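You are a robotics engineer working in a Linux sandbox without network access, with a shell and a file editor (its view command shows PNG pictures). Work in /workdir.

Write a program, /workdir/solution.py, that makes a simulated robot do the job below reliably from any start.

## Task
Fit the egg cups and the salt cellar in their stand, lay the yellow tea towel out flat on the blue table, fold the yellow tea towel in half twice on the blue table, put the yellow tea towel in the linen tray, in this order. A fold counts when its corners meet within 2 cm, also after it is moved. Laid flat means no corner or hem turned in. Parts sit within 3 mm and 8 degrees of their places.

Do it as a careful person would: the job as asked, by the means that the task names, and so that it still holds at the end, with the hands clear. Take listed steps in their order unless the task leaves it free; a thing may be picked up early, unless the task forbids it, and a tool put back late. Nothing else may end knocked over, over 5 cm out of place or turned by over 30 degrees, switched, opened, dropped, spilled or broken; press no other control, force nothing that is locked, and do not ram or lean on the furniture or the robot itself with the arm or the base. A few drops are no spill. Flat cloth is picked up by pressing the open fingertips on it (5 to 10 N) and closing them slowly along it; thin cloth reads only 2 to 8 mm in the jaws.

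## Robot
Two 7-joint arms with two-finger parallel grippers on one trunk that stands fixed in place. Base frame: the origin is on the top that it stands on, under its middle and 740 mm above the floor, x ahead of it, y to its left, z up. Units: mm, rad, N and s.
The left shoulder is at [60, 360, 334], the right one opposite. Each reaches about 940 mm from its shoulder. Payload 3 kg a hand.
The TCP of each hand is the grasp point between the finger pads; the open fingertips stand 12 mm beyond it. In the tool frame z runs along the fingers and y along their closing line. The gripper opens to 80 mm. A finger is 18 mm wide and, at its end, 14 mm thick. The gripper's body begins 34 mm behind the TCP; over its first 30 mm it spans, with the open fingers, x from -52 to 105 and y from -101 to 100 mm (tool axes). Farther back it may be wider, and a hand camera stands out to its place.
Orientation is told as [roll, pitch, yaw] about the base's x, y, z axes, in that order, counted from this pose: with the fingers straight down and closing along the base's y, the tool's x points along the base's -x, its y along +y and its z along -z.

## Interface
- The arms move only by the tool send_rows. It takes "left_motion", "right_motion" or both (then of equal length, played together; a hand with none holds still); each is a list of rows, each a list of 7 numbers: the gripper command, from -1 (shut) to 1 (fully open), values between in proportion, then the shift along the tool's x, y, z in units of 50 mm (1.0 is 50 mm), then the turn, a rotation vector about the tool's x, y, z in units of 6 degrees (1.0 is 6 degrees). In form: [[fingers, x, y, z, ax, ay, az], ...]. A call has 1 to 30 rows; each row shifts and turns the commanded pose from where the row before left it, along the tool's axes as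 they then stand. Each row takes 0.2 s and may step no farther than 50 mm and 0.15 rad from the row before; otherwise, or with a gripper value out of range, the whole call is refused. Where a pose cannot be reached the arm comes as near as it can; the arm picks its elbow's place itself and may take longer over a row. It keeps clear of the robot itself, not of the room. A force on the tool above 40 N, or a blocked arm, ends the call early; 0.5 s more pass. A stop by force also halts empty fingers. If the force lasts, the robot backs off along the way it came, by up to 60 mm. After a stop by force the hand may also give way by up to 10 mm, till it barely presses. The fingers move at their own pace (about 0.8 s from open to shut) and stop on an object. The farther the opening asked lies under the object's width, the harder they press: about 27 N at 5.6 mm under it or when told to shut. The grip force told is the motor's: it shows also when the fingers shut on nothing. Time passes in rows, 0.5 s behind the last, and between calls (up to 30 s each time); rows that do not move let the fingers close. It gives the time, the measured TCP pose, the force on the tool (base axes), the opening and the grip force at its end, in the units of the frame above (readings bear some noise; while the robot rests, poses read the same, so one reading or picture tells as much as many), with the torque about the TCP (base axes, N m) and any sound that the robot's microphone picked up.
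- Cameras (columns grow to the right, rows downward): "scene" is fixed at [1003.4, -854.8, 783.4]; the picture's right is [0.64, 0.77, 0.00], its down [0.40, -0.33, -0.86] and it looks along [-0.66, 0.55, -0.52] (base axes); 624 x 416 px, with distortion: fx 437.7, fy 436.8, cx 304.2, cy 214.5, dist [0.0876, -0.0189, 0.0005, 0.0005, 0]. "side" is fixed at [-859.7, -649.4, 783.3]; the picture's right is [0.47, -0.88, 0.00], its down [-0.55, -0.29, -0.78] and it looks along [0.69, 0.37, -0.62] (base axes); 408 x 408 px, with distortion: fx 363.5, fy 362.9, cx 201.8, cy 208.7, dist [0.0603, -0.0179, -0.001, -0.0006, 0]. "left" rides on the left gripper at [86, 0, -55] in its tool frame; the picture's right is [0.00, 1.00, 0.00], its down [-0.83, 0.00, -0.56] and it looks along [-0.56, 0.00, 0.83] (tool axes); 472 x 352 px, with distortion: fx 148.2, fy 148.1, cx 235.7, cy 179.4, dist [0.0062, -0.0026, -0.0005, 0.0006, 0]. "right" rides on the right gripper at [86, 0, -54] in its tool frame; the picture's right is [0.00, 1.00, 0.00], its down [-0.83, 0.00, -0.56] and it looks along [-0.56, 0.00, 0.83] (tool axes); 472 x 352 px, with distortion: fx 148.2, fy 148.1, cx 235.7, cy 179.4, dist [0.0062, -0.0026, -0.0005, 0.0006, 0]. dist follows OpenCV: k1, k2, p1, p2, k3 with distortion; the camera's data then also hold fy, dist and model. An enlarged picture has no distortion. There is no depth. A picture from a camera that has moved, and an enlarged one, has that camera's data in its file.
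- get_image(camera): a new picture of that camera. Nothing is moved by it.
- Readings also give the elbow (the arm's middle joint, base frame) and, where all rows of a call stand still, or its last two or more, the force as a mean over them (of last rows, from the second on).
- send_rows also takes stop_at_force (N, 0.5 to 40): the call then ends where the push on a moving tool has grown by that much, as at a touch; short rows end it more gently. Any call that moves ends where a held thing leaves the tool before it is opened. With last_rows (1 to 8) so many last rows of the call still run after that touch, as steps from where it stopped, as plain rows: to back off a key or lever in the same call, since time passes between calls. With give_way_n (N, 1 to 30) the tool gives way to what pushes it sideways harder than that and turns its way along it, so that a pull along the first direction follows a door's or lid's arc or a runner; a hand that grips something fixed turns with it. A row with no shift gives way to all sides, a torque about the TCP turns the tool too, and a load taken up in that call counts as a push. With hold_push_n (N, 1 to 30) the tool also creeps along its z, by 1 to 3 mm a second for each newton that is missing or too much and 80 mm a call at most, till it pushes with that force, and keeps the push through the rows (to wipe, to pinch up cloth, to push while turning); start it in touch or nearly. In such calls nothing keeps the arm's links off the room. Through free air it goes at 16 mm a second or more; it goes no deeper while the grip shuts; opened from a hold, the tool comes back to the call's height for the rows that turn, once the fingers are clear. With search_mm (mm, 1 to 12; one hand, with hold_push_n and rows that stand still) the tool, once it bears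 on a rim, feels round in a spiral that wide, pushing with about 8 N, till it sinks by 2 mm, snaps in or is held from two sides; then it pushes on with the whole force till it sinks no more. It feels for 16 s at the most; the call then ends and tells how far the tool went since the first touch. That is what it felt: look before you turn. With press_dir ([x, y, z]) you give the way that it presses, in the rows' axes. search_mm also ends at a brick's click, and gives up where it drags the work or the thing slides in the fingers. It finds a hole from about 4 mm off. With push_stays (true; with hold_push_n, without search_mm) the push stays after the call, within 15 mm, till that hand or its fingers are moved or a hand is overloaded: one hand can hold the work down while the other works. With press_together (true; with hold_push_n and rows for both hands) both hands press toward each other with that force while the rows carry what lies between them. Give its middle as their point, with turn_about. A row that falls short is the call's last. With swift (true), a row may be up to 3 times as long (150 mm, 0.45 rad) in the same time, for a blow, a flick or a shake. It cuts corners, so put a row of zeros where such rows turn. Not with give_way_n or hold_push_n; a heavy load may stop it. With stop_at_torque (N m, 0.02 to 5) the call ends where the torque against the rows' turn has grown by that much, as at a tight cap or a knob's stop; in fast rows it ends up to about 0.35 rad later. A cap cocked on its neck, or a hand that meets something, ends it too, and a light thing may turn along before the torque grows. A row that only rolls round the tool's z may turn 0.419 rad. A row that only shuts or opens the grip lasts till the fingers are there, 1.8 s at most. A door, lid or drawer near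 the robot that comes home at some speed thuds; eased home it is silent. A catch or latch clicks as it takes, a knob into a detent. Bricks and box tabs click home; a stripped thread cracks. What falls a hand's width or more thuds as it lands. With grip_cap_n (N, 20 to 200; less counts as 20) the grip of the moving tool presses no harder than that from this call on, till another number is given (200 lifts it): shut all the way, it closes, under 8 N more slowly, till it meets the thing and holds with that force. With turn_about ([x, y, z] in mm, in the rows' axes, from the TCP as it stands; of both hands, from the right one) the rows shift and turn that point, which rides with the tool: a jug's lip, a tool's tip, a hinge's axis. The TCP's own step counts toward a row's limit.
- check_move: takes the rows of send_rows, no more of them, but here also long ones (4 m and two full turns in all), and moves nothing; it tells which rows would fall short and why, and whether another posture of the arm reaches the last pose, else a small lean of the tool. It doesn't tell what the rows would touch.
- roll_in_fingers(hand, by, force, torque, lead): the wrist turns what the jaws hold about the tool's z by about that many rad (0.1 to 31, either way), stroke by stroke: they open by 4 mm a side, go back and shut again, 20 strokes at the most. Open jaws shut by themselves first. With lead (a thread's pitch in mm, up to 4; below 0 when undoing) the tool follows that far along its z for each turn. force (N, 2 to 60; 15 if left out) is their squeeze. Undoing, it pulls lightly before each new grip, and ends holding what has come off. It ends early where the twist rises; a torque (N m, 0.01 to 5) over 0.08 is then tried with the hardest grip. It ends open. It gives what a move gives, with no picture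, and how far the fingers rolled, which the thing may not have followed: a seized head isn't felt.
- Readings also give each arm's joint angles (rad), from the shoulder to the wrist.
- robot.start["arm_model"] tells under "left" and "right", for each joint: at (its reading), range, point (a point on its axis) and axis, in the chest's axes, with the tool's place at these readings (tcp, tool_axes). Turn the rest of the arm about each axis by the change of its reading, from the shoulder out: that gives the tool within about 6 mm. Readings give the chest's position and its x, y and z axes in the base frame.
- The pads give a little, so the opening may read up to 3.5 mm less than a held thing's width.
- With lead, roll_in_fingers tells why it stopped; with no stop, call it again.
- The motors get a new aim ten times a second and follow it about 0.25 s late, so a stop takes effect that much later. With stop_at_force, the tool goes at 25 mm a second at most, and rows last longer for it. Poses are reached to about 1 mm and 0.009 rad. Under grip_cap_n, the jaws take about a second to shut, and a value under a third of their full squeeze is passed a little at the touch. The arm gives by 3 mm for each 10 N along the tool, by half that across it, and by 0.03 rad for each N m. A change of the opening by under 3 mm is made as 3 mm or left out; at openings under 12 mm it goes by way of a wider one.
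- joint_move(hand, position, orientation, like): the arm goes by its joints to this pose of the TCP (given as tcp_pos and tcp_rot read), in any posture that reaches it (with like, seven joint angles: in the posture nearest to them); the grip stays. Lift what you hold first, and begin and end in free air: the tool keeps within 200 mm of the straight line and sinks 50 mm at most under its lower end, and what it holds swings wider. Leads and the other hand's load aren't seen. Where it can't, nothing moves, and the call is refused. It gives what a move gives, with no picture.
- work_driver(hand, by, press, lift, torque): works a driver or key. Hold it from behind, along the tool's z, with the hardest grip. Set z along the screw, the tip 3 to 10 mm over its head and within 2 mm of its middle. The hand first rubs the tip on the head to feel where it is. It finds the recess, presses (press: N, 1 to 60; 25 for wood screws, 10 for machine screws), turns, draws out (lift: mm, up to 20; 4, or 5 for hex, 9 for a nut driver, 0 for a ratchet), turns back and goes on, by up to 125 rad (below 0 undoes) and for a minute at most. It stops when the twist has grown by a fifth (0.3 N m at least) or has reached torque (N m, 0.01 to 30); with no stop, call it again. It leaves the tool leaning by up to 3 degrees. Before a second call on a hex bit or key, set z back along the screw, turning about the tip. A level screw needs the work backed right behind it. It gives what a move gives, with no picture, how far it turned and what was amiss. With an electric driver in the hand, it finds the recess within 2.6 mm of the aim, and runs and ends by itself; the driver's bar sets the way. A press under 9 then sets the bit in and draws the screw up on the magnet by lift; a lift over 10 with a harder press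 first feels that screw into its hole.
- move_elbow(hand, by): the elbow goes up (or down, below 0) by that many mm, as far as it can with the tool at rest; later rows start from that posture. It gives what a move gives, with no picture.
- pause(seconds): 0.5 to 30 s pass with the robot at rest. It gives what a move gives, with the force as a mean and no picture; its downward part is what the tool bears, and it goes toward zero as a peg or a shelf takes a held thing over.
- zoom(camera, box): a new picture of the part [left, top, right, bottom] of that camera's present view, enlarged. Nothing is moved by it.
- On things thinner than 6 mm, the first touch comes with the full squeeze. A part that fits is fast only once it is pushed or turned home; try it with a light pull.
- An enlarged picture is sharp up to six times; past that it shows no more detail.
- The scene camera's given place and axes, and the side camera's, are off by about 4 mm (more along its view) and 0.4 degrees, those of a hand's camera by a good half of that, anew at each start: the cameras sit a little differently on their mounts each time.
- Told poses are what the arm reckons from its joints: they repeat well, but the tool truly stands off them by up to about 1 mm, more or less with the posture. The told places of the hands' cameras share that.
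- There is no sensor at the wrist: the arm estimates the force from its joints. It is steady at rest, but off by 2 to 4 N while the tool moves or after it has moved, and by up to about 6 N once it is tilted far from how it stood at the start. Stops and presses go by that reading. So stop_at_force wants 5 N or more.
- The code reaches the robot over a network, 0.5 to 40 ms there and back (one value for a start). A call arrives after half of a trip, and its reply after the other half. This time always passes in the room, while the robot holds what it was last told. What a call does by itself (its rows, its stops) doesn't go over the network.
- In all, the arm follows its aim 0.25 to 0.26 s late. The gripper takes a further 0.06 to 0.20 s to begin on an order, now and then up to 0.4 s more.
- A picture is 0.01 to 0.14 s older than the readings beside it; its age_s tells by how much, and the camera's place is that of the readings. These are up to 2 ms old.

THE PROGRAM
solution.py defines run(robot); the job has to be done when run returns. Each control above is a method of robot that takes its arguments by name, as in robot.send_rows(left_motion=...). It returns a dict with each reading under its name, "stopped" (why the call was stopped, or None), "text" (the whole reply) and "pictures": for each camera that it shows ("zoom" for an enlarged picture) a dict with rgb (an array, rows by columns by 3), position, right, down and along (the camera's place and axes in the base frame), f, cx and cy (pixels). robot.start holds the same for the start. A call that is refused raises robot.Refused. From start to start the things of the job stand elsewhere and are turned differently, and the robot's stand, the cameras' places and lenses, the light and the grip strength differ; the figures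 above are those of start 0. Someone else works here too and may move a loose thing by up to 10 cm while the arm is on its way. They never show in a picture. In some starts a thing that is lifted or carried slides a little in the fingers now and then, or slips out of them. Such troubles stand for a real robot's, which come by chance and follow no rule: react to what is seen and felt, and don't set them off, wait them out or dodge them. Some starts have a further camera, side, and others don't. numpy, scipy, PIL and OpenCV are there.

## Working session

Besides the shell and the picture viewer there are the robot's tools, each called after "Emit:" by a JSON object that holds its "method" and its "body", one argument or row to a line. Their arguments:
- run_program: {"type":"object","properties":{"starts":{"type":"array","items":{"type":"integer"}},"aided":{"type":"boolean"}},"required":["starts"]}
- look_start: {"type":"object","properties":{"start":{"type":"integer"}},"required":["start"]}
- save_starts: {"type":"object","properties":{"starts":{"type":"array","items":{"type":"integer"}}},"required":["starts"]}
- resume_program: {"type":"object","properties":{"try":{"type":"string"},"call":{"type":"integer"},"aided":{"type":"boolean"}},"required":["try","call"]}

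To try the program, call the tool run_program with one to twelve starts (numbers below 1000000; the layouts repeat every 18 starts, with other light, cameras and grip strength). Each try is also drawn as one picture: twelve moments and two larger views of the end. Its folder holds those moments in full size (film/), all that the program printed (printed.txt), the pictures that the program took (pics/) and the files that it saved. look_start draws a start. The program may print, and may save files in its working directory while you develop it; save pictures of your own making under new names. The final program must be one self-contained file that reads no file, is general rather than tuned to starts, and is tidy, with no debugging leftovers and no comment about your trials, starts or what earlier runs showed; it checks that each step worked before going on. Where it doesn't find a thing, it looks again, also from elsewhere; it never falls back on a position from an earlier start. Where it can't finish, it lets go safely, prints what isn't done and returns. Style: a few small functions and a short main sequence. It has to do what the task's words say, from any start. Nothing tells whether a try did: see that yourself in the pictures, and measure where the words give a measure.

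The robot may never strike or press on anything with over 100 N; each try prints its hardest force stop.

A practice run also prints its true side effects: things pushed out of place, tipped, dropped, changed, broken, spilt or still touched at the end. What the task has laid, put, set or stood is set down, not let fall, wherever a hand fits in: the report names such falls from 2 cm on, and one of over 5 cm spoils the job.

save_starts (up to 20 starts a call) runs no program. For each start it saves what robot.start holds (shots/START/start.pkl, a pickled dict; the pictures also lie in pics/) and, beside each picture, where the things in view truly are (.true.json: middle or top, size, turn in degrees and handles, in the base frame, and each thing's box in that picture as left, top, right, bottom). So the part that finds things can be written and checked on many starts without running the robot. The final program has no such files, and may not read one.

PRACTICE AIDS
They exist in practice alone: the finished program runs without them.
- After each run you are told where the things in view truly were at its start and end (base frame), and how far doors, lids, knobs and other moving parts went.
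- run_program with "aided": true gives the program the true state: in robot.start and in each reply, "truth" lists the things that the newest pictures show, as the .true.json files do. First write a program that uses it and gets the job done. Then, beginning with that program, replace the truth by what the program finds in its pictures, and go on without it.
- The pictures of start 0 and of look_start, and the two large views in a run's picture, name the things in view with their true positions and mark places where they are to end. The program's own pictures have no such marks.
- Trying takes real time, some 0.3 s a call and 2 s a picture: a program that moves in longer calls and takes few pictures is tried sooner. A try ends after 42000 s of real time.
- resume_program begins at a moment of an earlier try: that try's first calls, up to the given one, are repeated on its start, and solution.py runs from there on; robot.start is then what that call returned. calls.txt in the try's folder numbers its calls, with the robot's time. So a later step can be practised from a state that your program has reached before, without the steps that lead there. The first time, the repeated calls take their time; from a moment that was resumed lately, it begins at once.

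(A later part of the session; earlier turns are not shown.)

```bash
cd /workdir/dev; sed -n 420,690p parts/f2_towel.py; cat parts/f1_tray.py
```

```text
        rig.shift([sound], *np.array([-45.0, -55 * SIDE[sound]]) @ table.axes, 30)
        if pinch_corners(rig, table, patch, {other: NEAR_CORNER[other]}, depths=(9, 5, 12)):
            lay_flaps(rig, table, stretch_diagonal(rig, table, 470))
            lay_out_by_flap(rig, table, other)


def stroke(rig, table, patch, ends, within, draw_to=None):
    """Strokes shut fingers out to that far within corners. There they press down or, without a halt, draw those to an x."""
    paths = {}
    for h, k in ends.items():
        points = patch.corners[k] - np.outer((within + 46, within + 12, within), turned(unit(QUARTERS[k]), patch.turn))
        if draw_to is not None:
            way = max(patch.corners[k, 0] - draw_to, 12.0)
            points = np.vstack([points, points[-1] - np.outer((12, way, way + 12), (1, 0))]) + (4, 0)
        last = table.pose(h, points[-1], 15, -SIDE[h] * np.pi / 2)
        paths[h] = [np.r_[table.at(point), tip_drop(last) + z, last[3:]] for point, z in zip(points, (11, 9, 3.5, -0.8, -0.8, 7))]
    rig.opening.update(dict.fromkeys(ends, 0.0))
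    rig.go({h: [table.pose(h, table.of(path[0]), 100, -SIDE[h] * np.pi / 2)] for h, path in paths.items()})
    rig.come_down({h: path[0] for h, path in paths.items()})
    if not rig.move({h: path[1:] for h, path in paths.items()}, step=7.5) and draw_to is None:
        rig.press(dict.fromkeys(ends, 1.1))
    rig.rise(ends, 35)
    rig.opening.update(dict.fromkeys(ends, 40.0))
    lift(rig, table, ends, 130)


def smooth_out(rig, table):
    """Draws the towel in over the front edge, which opens its hem, and presses down curled corners. Tells how it lies."""
    patch = survey(rig, table)
    for _ in range(2):
        if patch.area > 0.55 * TOWEL.prod() and patch.tips[:, 0].max() > FRONT - 5 and patch.corners[::3, 0].max() > NEAR_HEM + 5:
            stroke(rig, table, patch, NEAR_CORNER, 30, NEAR_HEM)
            patch = survey_laid(rig, table)
    if patch.is_flat() or patch.flaws().max() > 21 or patch.curls.max() < 5:
        return patch
    for ends in (FAR_CORNER, NEAR_CORNER):
        curled = {h: k for h, k in ends.items() if patch.curls[k] > 5}
        if curled:
            stroke(rig, table, patch, curled, 6)
    return survey(rig, table)


def flatten(rig, table, patch, way, from_scratch):
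    """Lays the towel out flat, however it lies on the table. While it is not, it is turned over and laid out anew."""
    fresh, held, turns = None, True, 0
    if from_scratch or patch.area < 0.85 * TOWEL.prod() or patch.misfit(TOWEL) > 45:
        hold_corners(rig, table, patch, way)
        fresh = upper_flap(rig, table)
        lay_out_by_flap(rig, table, fresh)
    for _ in range(RELAYS):
        patch = smooth_out(rig, table)
        if patch.is_flat():
            return patch
        if patch.area < 0.7 * TOWEL.prod():
            break
        if turns > (0 if patch.is_gathered() else 2):
            sound = min(HANDS, key=lambda h: patch.curls[FAR_CORNER[h]] - 10 * (h == fresh))
            relay_by_diagonal(rig, table, patch, sound)
            fresh, turns = OTHER[sound], 0
        else:
            held, turns = pinch_corners(rig, table, patch, NEAR_CORNER if held else FAR_CORNER, 31), turns + 1
            if held:
                lay_out(rig, table)
    raise Trouble("the towel does not lie flat")


# ---------------------------------------------------------------- folding the towel and putting it away

ONCE_FOLDED, TWICE_FOLDED = np.array([257.0, 355.0]), np.array([256.0, 179.0])
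SLANT = 0.13
TRAY_BEHIND = np.array([3.0, 95.0, np.pi / 2])


def pinch_middle(rig, table, patch):
    """Takes the flat towel by the line that halves it, with the left hand near and the right one far."""
    way, hands = unit(patch.far - patch.near), HANDS
    ends = {"left": patch.brink(patch.near, way), "right": patch.brink(patch.far, -way)}
    follow(rig, [table.pair((patch.near + patch.far) / 2, TOWEL[0] - 28, 200, turn) for turn in (0.4, 0.8, 1.2, 1.57)])
    for inset in (14, 18, 22):
        hands = pinch(rig, table, {h: (ends[h] + SIDE[h] * inset * way, across(way)) for h in hands}, 58.0)
        if not hands:
            return
        let_go(rig, table, hands, 58.0)
    raise Trouble("the towel cannot be picked up by its middle")


def hang_over_edge(rig, pair, centre, turn, z, y):
    """Takes the towel, hanging, out beyond the front edge, and turns it to face that. pair gives the hands' poses."""
    rig.raise_elbows()
    out = np.array([FRONT + 55, y])
    follow(rig, [pair(centre + (out - centre) * k * k, z, turn * (1 - k)) for k in np.linspace(0, 1, 7)[1:]], 40.0)
    rig.raise_elbows()
    check_hold(rig)


def fold_once(rig, table, patch):
    """Lets the towel hang from its middle, and draws it in over the front edge till just one corner stands over."""
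    pinch_middle(rig, table, patch)
    (centre, span, turn), y = hold(rig, table), max(table.of(holes_of(table.stand, CUP))[:, 1].max() + 292, -10.0)

    def pair(xy, z, turn):
        return table.pair(xy, span + 2, z, turn)

    follow(rig, [pair(centre, z, turn) for z in (128, 300)])
    hang_over_edge(rig, pair, centre, turn, 300, y + 30)
    follow(rig, [pair((FRONT + 55, y + 30), 135, 0.0)] + [pair((143, y) + out * heading(SLANT), z, SLANT)
                                                          for out, z in ((215, 110), (72, 55), (20, 30), (0, 22))], 28.0)
    check_hold(rig)
    rig.grip(HANDS, 24.0)
    rig.shift(HANDS, *-36 * heading(SLANT + table.angle), 14, step=10.0)
    patch = survey(rig, table, middle=y + 10, spread=165.0)
    if patch.misfit(ONCE_FOLDED) > 10:
        raise Trouble("the first fold is not true")
    return patch


def edge_pose(table, x, y, z, opening):
    """A pose of the right hand from beyond the front edge, with the tip of its lower finger at that point."""
    xy = table.at((FRONT + x, y))
    p = pose(xy, z, wrist_yaw("right", xy, np.pi / 2 + table.angle), -0.74 * table.axes[0])
    return shifted(p, *axes_of(p) @ [0.0, opening / 2, -12.0])


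def grip_edge(rig, table, y):
    """Takes all the layers of the edge that stands over, by their faces."""
    hand = "right"
    joints, costs = present_space(rig, table, hand).best_postures(edge_pose(table, 30, y, 90, 80)[None, None])
    if not np.isfinite(costs[0]) or not travel(rig, table, hand, joints[0]):
        raise Trouble("the right arm cannot get to the table's edge")
    rig.opening[hand] = 80.0
    rig.go({hand: [edge_pose(table, 64, y, 15, 80)]})
    rig.go({hand: [edge_pose(table, x, y, -36, 80) for x in (53, 8)]}, step=15.0)
    rig.go({hand: [edge_pose(table, x, y, z, 80) for x, z in ((6, 3), (0, 8))]}, step=6.0)
    rig.jaws({hand: [70, 60, 50, 40, 30, 20, 12]}, {hand: axes_of(rig.aim[hand])[:, 1] / 2})
    rig.grip([hand], 0.0)


def take_right_edge(rig, table, patch, layers, inset):
    """Takes the folded towel by its right edge. The left hand scoops up the corner at which the fold ties its layers."""
    for deeper in (0, 4, -2, 8):
        rest(rig, table, "right")
        far, near = patch.corners[2:]
        along = unit(far - near)
        point = patch.brink(near + 22 * along, across(along)) + (9 + deeper) * across(along)
        rig.go({"left": [table.pose("left", point, 200, 0.0)]})
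        if not pinch(rig, table, {"left": (point, across(along))}, 42.0, layers, roll=0.09, sweep=-1.0, rise=17.0):
            grip_edge(rig, table, far[1] + inset)
            break
        let_go(rig, table, ["left"], 24.0)
        patch = survey(rig, table, middle=patch.near[1], spread=165.0)
    check_hold(rig)
    return patch


def fold_again(rig, table, patch):
    """Carries the right edge of the doubled towel over onto its left one; the right hand turns over with it."""
    near_left, far_left, _, near_right = take_right_edge(rig, table, patch, 2, 16.0).corners
    first, turn = dict(rig.aim), angle_of(-across(near_left - near_right))
    grips = {h: turned(table.of(first[h]) - near_right, -turn) for h in HANDS}
    ends = {"left": lifted(near_left + turned(grips["left"] * [1, -1] + (0, 16), turn), 22.0),
            "right": lifted(near_left + (grips["right"][0] + 3) * unit(far_left - near_left) - 13 * across(heading(turn)), 25.0)}
    shares = np.linspace(0, 1, 13)[1:]
    fullness = np.where(shares < 0.5, 1.4, 1.15)
    arch = 150 * (1 - abs(2 * shares - 1) ** fullness) ** (1 / fullness)
    paths = {}
    for h, lean in (("left", (0.0, 0.0)), ("right", (-0.65, 0.2))):
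        last = pose(table.at(ends[h][:2]), ends[h][2], first[h][3], np.array(lean) @ table.axes)
        paths[h] = first[h] + shares[:, None] * (last - first[h])
        paths[h][:, 2] += arch * (0.92 if h == "left" else 1.0)
    paths["right"][:, 3] -= np.interp(shares, (0, 0.2, 0.7, 1), (0, 1.1, 1.7, 2.7))
    rig.go(paths, 24.0)
    check_hold(rig)
    rig.jaws({"left": [24.0], "right": [16.0]})
    away = np.r_[45 * table.axes[0], 15.0, 0.0, 0.25 * table.axes[0]]
    rig.go({"right": [rig.aim["right"] + away], "left": [shifted(rig.aim["left"], dz=30)]}, 14.0)
    rest(rig, table, "left")
    return twice_folded(rig, table)


def twice_folded(rig, table):
    patch = survey(rig, table)
    if patch.misfit(TWICE_FOLDED) > 13:
        raise Trouble("the second fold is not true")
    return patch


def draw_to_edge(rig, table, patch):
    """Sets the fingertips on the folded towel, by its fold, and draws it along till that stands over the front edge."""
    hand, (far, near) = "right", patch.corners[2:]
    along = unit(far - near)
    low = table.pose(hand, near + 165 * along + 18 * across(along), 21, angle_of(across(along)))
    rig.opening[hand] = 44.0
    rig.go({hand: [shifted(low, dz=70)]})
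    rig.go({hand: [low]}, step=18.0)
    rig.press({hand: 1.6})
    way = (FRONT + 48 - TWICE_FOLDED[0] - near[0]) * along @ table.axes
    rig.move({hand: [rig.aim[hand] + [*way, -0.3, -0.08, 0.0, 0.0]]}, step=5.0)
    rig.rise([hand], 40)


def load_tray(rig, table):
    """Brings the tray up behind the folded towel, lets that hang from its fold and draws it in over the rim."""
    slide_tray(rig, table, (135.0, 430.0, 0.1), (128.0, 425.0, 1.4), (45.0, 408.0, 1.4), (12.0, 260.0, 1.5), TRAY_BEHIND)
    take_right_edge(rig, table, twice_folded(rig, table), 3, 22.0)
    (centre, span, turn), (middle, angle) = hold(rig, table), table.tray
    aside = 114 - span / 2

    def pair(xy, z, turn):
        way = heading(np.pi / 2 + turn)
        twist, lean = [np.interp(z, (35, 90, 190), values) for values in ((0.0, 0.3, 0.75), (0.22, 0.25, 0.25))]
        return {"left": table.pose("left", xy + way * span / 2, z, turn - np.pi / 2, True, -0.2 * way),
                "right": table.pose("right", xy - way * span / 2, z, turn - twist, True, lean * way + 0.2 * across(way))}

    follow(rig, [pair(centre + (-20, 70), 190, turn)], 30.0)
    hang_over_edge(rig, pair, centre + (-20, 70), turn, 190, middle[1] + aside)
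    follow(rig, [pair((x, middle[1] + aside), z, 0.0) for x, z in ((FRONT + 55, 93), (FRONT - 10, 75), (270, 55), (190, 60))], 28.0)
    follow(rig, [pair(middle + turned((aside, inward), angle), z, angle - np.pi / 2)
                 for inward, z in ((-145, 75), (-80, 85), (10, 70), (49, 48), (62, 34))], 20.0)
    check_hold(rig)
    rig.jaws({"left": [30.0], "right": [56.0]})
    rig.rise(HANDS, 36)
    rig.shift(HANDS, *70 * table.axes[0], 80)


def towel_in_tray(view, table):
    """The towel in and round the tray, in the tray's frame. It is told from the wood by being less red."""
    grid = lattice(-TRAY_HALF - 60, TRAY_HALF + 60, 1.5)
    colour, seen = top_view([view], lifted(table.at(table.tray[0] + turned(grid, table.tray[1])), TRAY_FLOOR + 4))
    red, warm, depth = colour[..., 1] - colour[..., 2], seen & (colour[..., 1] > 0.25), inside(grid, 0, 0, TRAY_HALF)
    yellow = cv2.morphologyEx((warm & (colour[..., 1] > 0.6) & (colour[..., 2] > 0.5)).astype(np.uint8), cv2.MORPH_OPEN, disc(3))
    wood = warm & (depth > 0) & (cv2.dilate(yellow, disc(12)) == 0)
    limit = 0.6 * np.median(red[yellow > 0]) + 0.4 * np.median(red[wood]) if yellow.any() else -np.inf
    cloth = (red < limit) & (warm | seen & (depth > 8)) | yellow
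    return Patch(grid, main_part(cv2.morphologyEx(cloth, cv2.MORPH_OPEN, disc(2)), yellow), colour)


def check_tray(rig, table):
    rest(rig, table, "right")
    patch = towel_in_tray(see_tray(rig, table), table)
    if (abs(patch.points) > TRAY_HALF + 12).any():
        raise Trouble("the towel does not lie within the tray")
    return patch


def check_folds(patch):
    """A layer that has slid shows as a step at a corner of the open side, or as too wide a towel."""
    if patch.misfit(TWICE_FOLDED) > 9 or patch.curls[2:].max() > 10 or patch.sides[::2].max() > 186:
        raise Trouble("the folds have not held")


def empty_tray(rig, table):
    """Draws the towel out of the tray, if it is there, and leaves it on the table."""
    for _ in range(3):
        rest(rig, table, "right")
        view = see_tray(rig, table)
        try:
            points = towel_in_tray(view, table).points
        except Trouble:
            return
        points = points[(abs(points) < TRAY_HALF - 35).all(1)]
        if len(points) < 100:
            return
        point = table.tray[0] + turned(nearest(points, points.mean(0)), table.tray[1])
        rig.go({"left": [table.pose("left", point, 170, -np.pi / 2)]})
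        if not pinch(rig, table, {"left": (point, np.array([1.0, 0.0]))}, 50.0, layers=6, wary=True):
            rig.go({"left": [table.pose("left", xy, z, -np.pi / 2, True) for xy, z in ((point, 480), ((290, -60), 480), ((290, -60), 130))]})
        let_go(rig, table, ["left"])


# ---------------------------------------------------------------- moving the tray

TRAY_ASIDE = np.array([180.0, 508.0, 0.0])
TRAY_FLOOR = 5.0


def see_tray(rig, table):
    """Looks down on the tray, from further places if it is not where it was."""
    centre, angle = table.tray
    for spot in (centre, (150.0, 380.0), (150.0, 150.0)):
        if hover(rig, table, "left", np.maximum(spot, (120, 0)), 350, -np.pi / 2):
            view = look(rig, "left", square(table.at(spot), 260, 15))
            found = TRAY.fit([view], table.at(centre), angle + table.angle)
            if found[2] < 0.6:
                found = TRAY.find([view], lambda grid, _: length(table.of(grid) - centre) < 170)
            if found[2] > 0.4:
                table.tray = table.of(found[0]), wrap(found[1] - table.angle, 0.7, np.pi)
                return view
    raise Trouble("the tray is not to be seen")


def rim_poses(table, places):
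    """The left hand's poses on the rim of a long side while the tray goes through places: x, y and turn."""
    options = []
    for turn, pitch, along in itertools.product((0.0, np.pi), (0.0, 0.15, -0.2, -0.4), (0.0, 40.0, 80.0)):
        points = table.at([place[:2] + turned((along, -113.0), place[2]) for place in places])
        yaws = places[:, 2] + table.angle + turn
        middles = bearing("left", points) - 0.785
        yaws = yaws + 2 * np.pi * np.round((middles - yaws).mean() / (2 * np.pi))
        poses = np.array([pitched(point, 29.0, yaw, pitch) for point, yaw in zip(points, yaws)])
        crowding = 45 - gap(hand_balls(poses[:, :3], axes_of(poses)), np.vstack([MAST_BALLS, foot_balls("left")]))
        cost = strain("left", poses) + np.maximum(0, crowding) + 200 * np.maximum(0, abs(yaws - middles) - 2.4)
        options.append((cost.max() + 20 * abs(pitch) + along / 10, poses))
    return min(options, key=lambda option: option[0])[1]


def slide_tray(rig, table, *places):
    """Takes the tray by its rim and slides it through places, as often as it takes to get it to the last one."""
    hand = "left"
    rest(rig, table, "right")
    for _ in range(5):
        see_tray(rig, table)
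        miss = np.r_[table.tray] - places[-1]
        if length(miss[:2]) < 15 and abs(miss[2]) < 0.08:
            return
        places = places if length(miss[:2]) > 60 else places[-1:]
        corners = np.array([np.r_[table.tray], *places])
        way = np.vstack([np.linspace(a, b, 4, endpoint=False) for a, b in zip(corners, corners[1:])] + [corners[-1]])
        poses = rim_poses(table, way)
        joints, costs = present_space(rig, table, hand).best_postures(shifted(poses[0], dz=100)[None, None])
        if not np.isfinite(costs[0]) or not travel(rig, table, hand, joints[0]):
            break
        poses[:, 3] += wrap(poses[0, 3], rig.aim[hand][3]) - poses[0, 3]
        rig.opening[hand] = 32.0
        rig.go({hand: [shifted(poses[0], dz=23)]}, step=18.0)
        if not rig.move({hand: [poses[0]]}, stop_at_force=10.0):
            rig.grip([hand], 0.0)
            if rig.holds(hand):
                rig.move({hand: list(poses[1:])}, step=16.0)
                table.tray = (way[k := length(poses - rig.aim[hand]).argmin(), :2], way[k, 2])
            rig.aim[hand] = rig.measured(hand)
            rig.grip([hand], 20.0)
        rig.rise([hand], 130, step=26.0)
    raise Trouble("the tray cannot be brought to its place")
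```

```bash
cd /workdir/dev; cat parts/a_motion.py parts/b_arm.py
```

```text
import contextlib
import dataclasses
import itertools

import cv2
import numpy as np
from scipy import ndimage, optimize
from scipy.spatial.transform import Rotation

HANDS = ("left", "right")
OTHER = {"left": "right", "right": "left"}
SHOULDER = {"left": np.array([60.0, 360.0, 334.0]), "right": np.array([60.0, -360.0, 334.0])}
SIDE = {"left": 1.0, "right": -1.0}
DOWN = np.diag([-1.0, 1.0, -1.0])
UP = np.array([0.0, 0.0, 1.0])
QUARTERS = np.array([(-1, 1), (1, 1), (1, -1), (-1, -1)], float)
RANDOM = np.random.default_rng(0)


class Trouble(Exception):
    """A step did not work."""


# ---------------------------------------------------------------- geometry

def unit(v):
    v = np.asarray(v, float)
    return v / np.maximum(np.linalg.norm(v, axis=-1, keepdims=True), 1e-9)


def length(v):
    return np.linalg.norm(v, axis=-1)


def heading(angle):
    return np.stack([np.cos(angle), np.sin(angle)], -1)


def angle_of(v):
    return np.arctan2(v[..., 1], v[..., 0])


def across(v):
    """The vector turned a quarter turn to the left."""
    return np.stack([-v[..., 1], v[..., 0]], -1)


def lifted(xy, z=0.0):
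    xy = np.asarray(xy, float)
    return np.concatenate([xy, np.broadcast_to(np.asarray(z, float)[..., None], xy[..., :1].shape)], -1)


def turned(v, angle):
    return np.asarray(v, float) @ np.array([heading(angle), across(heading(angle))])


def lattice(low, high, step):
    return np.dstack(np.meshgrid(*[np.arange(a, b, step) for a, b in zip(low, high)], indexing="ij"))


def wrap(angle, near=0.0, period=2 * np.pi):
    return (angle - near + period / 2) % period + near - period / 2


def pose(xy, z, yaw, lean=(0.0, 0.0)):
    """A hand's pose: the TCP, the heading of its camera, and the way its fingers lean (rad)."""
    return np.array([xy[0], xy[1], z, yaw, lean[0], lean[1]], float)


def shifted(p, dx=0.0, dy=0.0, dz=0.0):
    return p + np.array([dx, dy, dz, 0.0, 0.0, 0.0])


def axes_of(p):
    """The tool's axes, as columns, of one pose or of several."""
    _, _, _, yaw, lean_x, lean_y = np.reshape(p, (-1, 6)).T
    turn = Rotation.from_rotvec(np.c_[lean_y, -lean_x, 0 * yaw]) * Rotation.from_rotvec(yaw[:, None] * UP)
    return (turn.as_matrix() @ DOWN).reshape(*np.shape(p)[:-1], 3, 3)


def bearing(hand, xy):
    """The direction of a point as seen from an arm's foot."""
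    return wrap(angle_of(np.asarray(xy)[..., :2] - SHOULDER[hand][:2]), -0.7)


def wrist_yaw(hand, xy, yaw):
    """The yaw, give or take whole turns, that lies within the wrist's range at that point."""
    return wrap(yaw, bearing(hand, xy) - 0.785 * SIDE[hand])


# ---------------------------------------------------------------- the robot

class Rig:
    """The robot, with the poses and openings that its hands were last told."""

    def __init__(self, robot):
        self.robot = robot
        self.state = robot.start
        self.aim = {h: self.measured(h, bearing(h, self.state[h + "_tcp_pos"]) - 0.785 * SIDE[h]) for h in HANDS}
        self.opening = {h: min(self.width(h), 80.0) if self.width(h) > 15 else 0.0 for h in HANDS}
        self.camera_error = {h: np.zeros(2) for h in HANDS}
        self.last_posture = {}

    def call(self, name, **arguments):
        try:
            reply = getattr(self.robot, name)(**arguments)
        except self.robot.Refused as refusal:
            raise Trouble(f"{name} was refused: {refusal}") from refusal
        if "left_tcp_pos" in reply:
            self.state = reply
        return reply

    def measured(self, hand, near=None):
        axes = Rotation.from_euler("xyz", self.state[hand + "_tcp_rot"]).as_matrix() @ DOWN
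        lean = unit(axes[:2, 2]) * np.arctan2(length(axes[:2, 2]), -axes[2, 2])
        twist = axes_of(pose((0, 0), 0, 0, lean)).T @ axes
        yaw = wrap(np.arctan2(twist[0, 1], twist[0, 0]), self.aim[hand][3] if near is None else near)
        return np.array([*self.state[hand + "_tcp_pos"], yaw, *lean])

    def width(self, hand):
        return self.state[hand + "_width"]

    def force(self, hand):
        return np.array(self.state[hand + "_wrist_force"])

    def holds(self, hand, force=1.0):
        return self.opening[hand] == 0 and self.width(hand) > 1.2 and self.state[hand + "_grip_force"] > force

    def track(self, paths, step, turn=0.14):
        """The poses, one for each row, by which the hands go through their paths in step with each other."""
        track = {h: [self.aim[h]] for h in paths}
        for goals in zip(*paths.values()):
            legs = {h: g - track[h][-1] for h, g in zip(paths, goals)}
            count = max(max(length(d[:3]) / step, length(d[3:]) / turn) for d in legs.values())
            shares = np.linspace(0, 1, max(1, int(np.ceil(count - 1e-6))) + 1)[1:, None]
            for h, d in legs.items():
                track[h] += list(track[h][-1] + shares * d)
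        return {h: np.array(poses[1:]) for h, poses in track.items()}

    def rows(self, track):
        rows = {}
        for h, poses in track.items():
            poses = np.vstack([self.aim[h], poses])
            axes = axes_of(poses)
            back = axes[:-1].transpose(0, 2, 1)
            shifts = (back @ np.diff(poses[:, :3], axis=0)[..., None])[..., 0] / 50
            turns = Rotation.from_matrix(back @ axes[1:]).as_rotvec() / np.radians(6)
            rows[h + "_motion"] = np.c_[np.full(len(shifts), self.opening[h] / 40 - 1), shifts, turns].tolist()
        return rows

    def misses(self, track):
        """How far the hands are from each row of a track."""
        return np.max([length(poses[:, :3] - self.state[h + "_tcp_pos"]) for h, poses in track.items()], axis=0)

    def move(self, paths, step=48.0, **options):
        """Takes each hand through its list of poses. Tells why it stopped early, else None."""
        track = self.track(paths, step)
        for first in range(0, len(self.misses(track)), 30):
            part = {h: poses[first:first + 30] for h, poses in track.items()}
            reply = self.call("send_rows", **self.rows(part), **options)
            allowed = 2.5 if any("short" in key or "reach" in key for key in reply) else 9.0
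            why = reply["stopped"] or ("a row fell short" if self.misses(part)[-1] > allowed else None)
            for h, poses in part.items():
                self.aim[h] = self.measured(h, (self.aim[h][3] + poses[-1, 3]) / 2) if why else poses[-1]
            if why:
                return why
        return None

    def go(self, paths, step=48.0):
        """Like move, but sees to it that the hands arrive."""
        track = self.track(paths, step)
        for _ in range(5):
            why = self.move(track, step)
            rising = all(poses[-1, 2] > self.aim[h][2] + 5 for h, poses in track.items())
            if why and "short" not in why and "left the tool" not in why and not ("force" in why and rising):
                raise Trouble(why)
            misses = self.misses(track)
            if misses[-1] < 4:
                return
            self.aim.update({h: self.measured(h) for h in track})
            track = {h: poses[min(misses.argmin() + 1, len(poses) - 1):] for h, poses in track.items()}
        raise Trouble("a hand cannot get to its place")

    def shift(self, hands, dx=0.0, dy=0.0, dz=0.0, step=48.0):
        self.go({h: [shifted(self.aim[h], dx, dy, dz)] for h in hands}, step)

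    def rise(self, hands, dz, step=14.0):
        """Lifts hands off what they pressed on; that may take more than one try."""
        goals = {h: [shifted(self.aim[h], dz=dz)] for h in hands}
        if self.move(goals, step) and self.move(goals, step):
            self.go(goals, step)

    def given(self, hand):
        return self.measured(hand)[2] - self.aim[hand][2]

    def come_down(self, poses):
        """Brings hands to poses in free air, and reckons their heights from where they then truly stand."""
        self.go({h: [p] for h, p in poses.items()}, step=20.0)
        self.aim.update({h: shifted(self.aim[h], dz=self.given(h)) for h in poses})

    def press(self, depths):
        """Lowers hands in small steps, till the arms give by that much; each millimetre is about 2 N."""
        wanted = {h: depth * (1 - length(self.aim[h][4:]) / 2) + np.clip(self.given(h), -1.0, 0.8) for h, depth in depths.items()}
        most = {h: self.force(h)[2] + 1 + 2 * depth for h, depth in depths.items()}
        for _ in range(12):
            steps = {h: np.clip(wanted[h] - self.given(h), 0, 1.5 - length(self.aim[h][4:])) * (self.force(h)[2] < most[h]) for h in depths}
            if max(steps.values()) < 0.4:
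                break
            if why := self.move({h: [shifted(self.aim[h], dz=-d)] for h, d in steps.items()}, 0.4):
                return why
        return None

    def raise_elbows(self, hands=HANDS):
        """Brings back up the elbows that have swung out to a side."""
        for h in hands:
            elbow = (self.state[h + "_elbow"] - SHOULDER[h])[:2]
            if abs(across(heading(bearing(h, self.aim[h]))) @ elbow) > 35:
                self.call("move_elbow", hand=h, by=200)

    def jaws(self, openings, drift=None):
        """Takes the fingers through lists of openings; the hands drift by so much for each millimetre of these."""
        rows = {h: [] for h in openings}
        for h, widths in openings.items():
            for width in widths:
                shift = drift[h] * (width - self.opening[h]) if drift else np.zeros(3)
                rows[h].append([float(width) / 40 - 1, *(shift @ axes_of(self.aim[h]) / 50).tolist(), 0, 0, 0])
                self.opening[h], self.aim[h] = float(width), shifted(self.aim[h], *shift)
        why = self.call("send_rows", **{h + "_motion": r for h, r in rows.items()})["stopped"]
        if why:
            self.aim.update({h: self.measured(h) for h in rows})
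            self.opening.update({h: min(self.width(h), 80.0) for h in rows if self.state[h + "_grip_force"] < 2})
        return why

    def can(self, paths):
        try:
            return "short" not in self.call("check_move", **self.rows(self.track(paths, 400.0, 1.2)))["text"]
        except Trouble:
            return False

    def grip(self, hands, opening):
        return self.jaws({h: [opening] for h in hands})


# ---------------------------------------------------------------- the arms' postures

JOINT_LOW = np.array([-2.862, -1.728, -2.862, 0.105, -2.862, -0.576, -3.648])
JOINT_HIGH = np.array([2.862, 1.728, 2.862, 3.037, 2.862, 3.124, 2.077])
UPPER_ARM, FOREARM, KINK, WRIST, HAND = 316.0, 384.0, 82.5, 88.0, 207.0

# Balls that cover the gripper's body, its cameras and its open fingers: tool x, y, z and radius.
HAND_BALLS = np.array([(0, y, -62, 33) for y in (-70, -35, 0, 35, 70)]
                      + [(-34, 0, -52, 24), (88, 0, -56, 26), (50, 0, -80, 20), (0, 0, -115, 46)]
                      + [(0, y, -120, 28) for y in (-62, 62)]
                      + [(0, y, z, 12) for y in (-38, 38) for z in (-22, 0)], float)
# Balls that cover the mast, its bracket and the arms' feet: base x, y, z and radius.
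MAST_BALLS = np.array([(10 - 0.21 * z, 0, z, 24) for z in range(130, 1100, 40)]
                      + [(x, 0, 92, 35) for x in (-88, -45, 0, 42)] + [(0, 0, 22, 48)], float)
FOOT_BALLS = np.array([(0, 0, z, 62) for z in (90, 140, 190, 240)]
                      + [(0, 0, 25, 74), (-60, 0, 70, 72), (-90, 50, 0, 55), (-90, -50, 0, 55)], float)


def dot(a, b):
    return (a * b).sum(-1, keepdims=True)


def postures(hand, poses, last_joint):
    """The joint angles that reach the poses with those angles of the last joint: four ways each, NaN for none."""
    mirror = np.array([1.0, -SIDE[hand], 1.0])
    axes = axes_of(poses)
    q7 = np.asarray(last_joint, float)[:, None, None, None]
    along = (axes[..., 2] * mirror)[..., None, None, None, :]
    out = (-axes[..., 0] * mirror)[..., None, None, None, :] * np.cos(q7) \
        - SIDE[hand] * (axes[..., 1] * mirror)[..., None, None, None, :] * np.sin(q7)
    span = ((poses[..., :3] - SHOULDER[hand]) * mirror)[..., None, None, None, :] - HAND * along - WRIST * out
    upper, lower = np.hypot(UPPER_ARM, KINK), np.hypot(FOREARM, KINK)
    with np.errstate(invalid="ignore"):
        q4 = np.arctan(KINK / UPPER_ARM) + np.arctan(KINK / FOREARM) \
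            + np.arccos((dot(span, span) - upper ** 2 - lower ** 2) / (2 * upper * lower))
        ahead = FOREARM + UPPER_ARM * np.cos(q4) + KINK * np.sin(q4)
        q6 = np.arctan2(dot(span, out), dot(span, along)) + np.array([1.0, -1.0])[:, None, None] \
            * np.arccos(ahead / np.hypot(dot(span, out), dot(span, along)))
    fore = along * np.cos(q6) + out * np.sin(q6)
    under = (span - ahead * fore) / (KINK * np.cos(q4) - KINK - UPPER_ARM * np.sin(q4))
    arm = fore * np.cos(q4) - under * np.sin(q4)
    hinge = np.cross(fore, under)
    knuckle = np.cross(out, along)
    q5 = np.arctan2(dot(np.cross(hinge, knuckle), fore), dot(hinge, knuckle))
    flip = np.array([1.0, -1.0])[:, None]
    q2 = flip * np.arccos(np.clip(arm[..., 2:], -1, 1))
    q1 = np.arctan2(flip * arm[..., 1:2], flip * arm[..., :1])
    pivot = np.concatenate([-np.sin(q1), np.cos(q1), 0 * q1], -1)
    q3 = np.arctan2(dot(np.cross(pivot, hinge), arm), dot(pivot, hinge))
    joints = np.concatenate(np.broadcast_arrays(q1, q2, q3, q4, q5, wrap(q6, 1.3), q7), -1)
    return joints.reshape(*np.shape(poses)[:-1], -1, 7)


def links(hand, joints):
    """An arm in its postures: the TCP, the tool's axes, and balls that cover it from the shoulder to the wrist."""
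    q = np.moveaxis(np.asarray(joints, float), -1, 0)[..., None]
    c, s, mirror = np.cos(q), np.sin(q), np.array([1.0, -SIDE[hand], 1.0])
    radial = np.concatenate([c[0], s[0], 0 * c[0]], -1)
    pivot = np.cross(UP, radial)
    arm = UP * c[1] + radial * s[1]
    hinge = pivot * c[2] + np.cross(arm, pivot) * s[2]
    front = np.cross(hinge, arm)
    fore, under = arm * c[3] + front * s[3], front * c[3] - arm * s[3]
    knuckle = hinge * c[4] + np.cross(fore, hinge) * s[4]
    below = np.cross(knuckle, fore)
    along, out = fore * c[5] + below * s[5], fore * s[5] - below * c[5]
    axes = np.stack([knuckle * s[6] - out * c[6], -SIDE[hand] * (knuckle * c[6] + out * s[6]), along], -1)
    elbow = UPPER_ARM * arm + KINK * front
    wrist = elbow - KINK * under + FOREARM * fore
    flange = wrist + WRIST * out
    centres, radii = zip(
        (70 * pivot, 60), (-70 * pivot, 60), (90 * arm, 58), (160 * arm, 58), (235 * arm + 15 * front, 60),
        (elbow + 52 * hinge, 58), (elbow - 52 * hinge, 58), (wrist - 300 * fore + 15 * under, 60),
        (wrist - 230 * fore, 56), (wrist - 160 * fore + 60 * knuckle, 40), (wrist - 95 * fore + 85 * knuckle, 36),
        (wrist + 75 * knuckle, 54), (wrist, 52), (flange - 35 * along, 48), (flange + 30 * along, 48))
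    return ((flange + HAND * along) * mirror + SHOULDER[hand], axes * mirror[:, None],
            lifted(np.stack(centres, -2) * mirror + SHOULDER[hand], radii))


def hand_balls(tcp, axes):
    return lifted(tcp[..., None, :] + HAND_BALLS[:, :3] @ np.swapaxes(axes, -1, -2), HAND_BALLS[:, 3])


def arm_balls(hand, joints):
    tcp, axes, balls = links(hand, joints)
    return np.concatenate([balls, hand_balls(tcp, axes)], -2)


def gap(balls, others):
    """The least distance between two sets of balls."""
    a, b = balls[..., :3], others[..., :3]
    squared = dot(a, a) + np.swapaxes(dot(b, b), -1, -2) - 2 * a @ np.swapaxes(b, -1, -2)
    return (np.sqrt(np.maximum(squared, 0)) - balls[..., 3:] - np.swapaxes(others[..., 3:], -1, -2)).min((-1, -2))


def foot_balls(hand):
    return FOOT_BALLS + [*SHOULDER[hand][:2], 0.0, 0.0]
```

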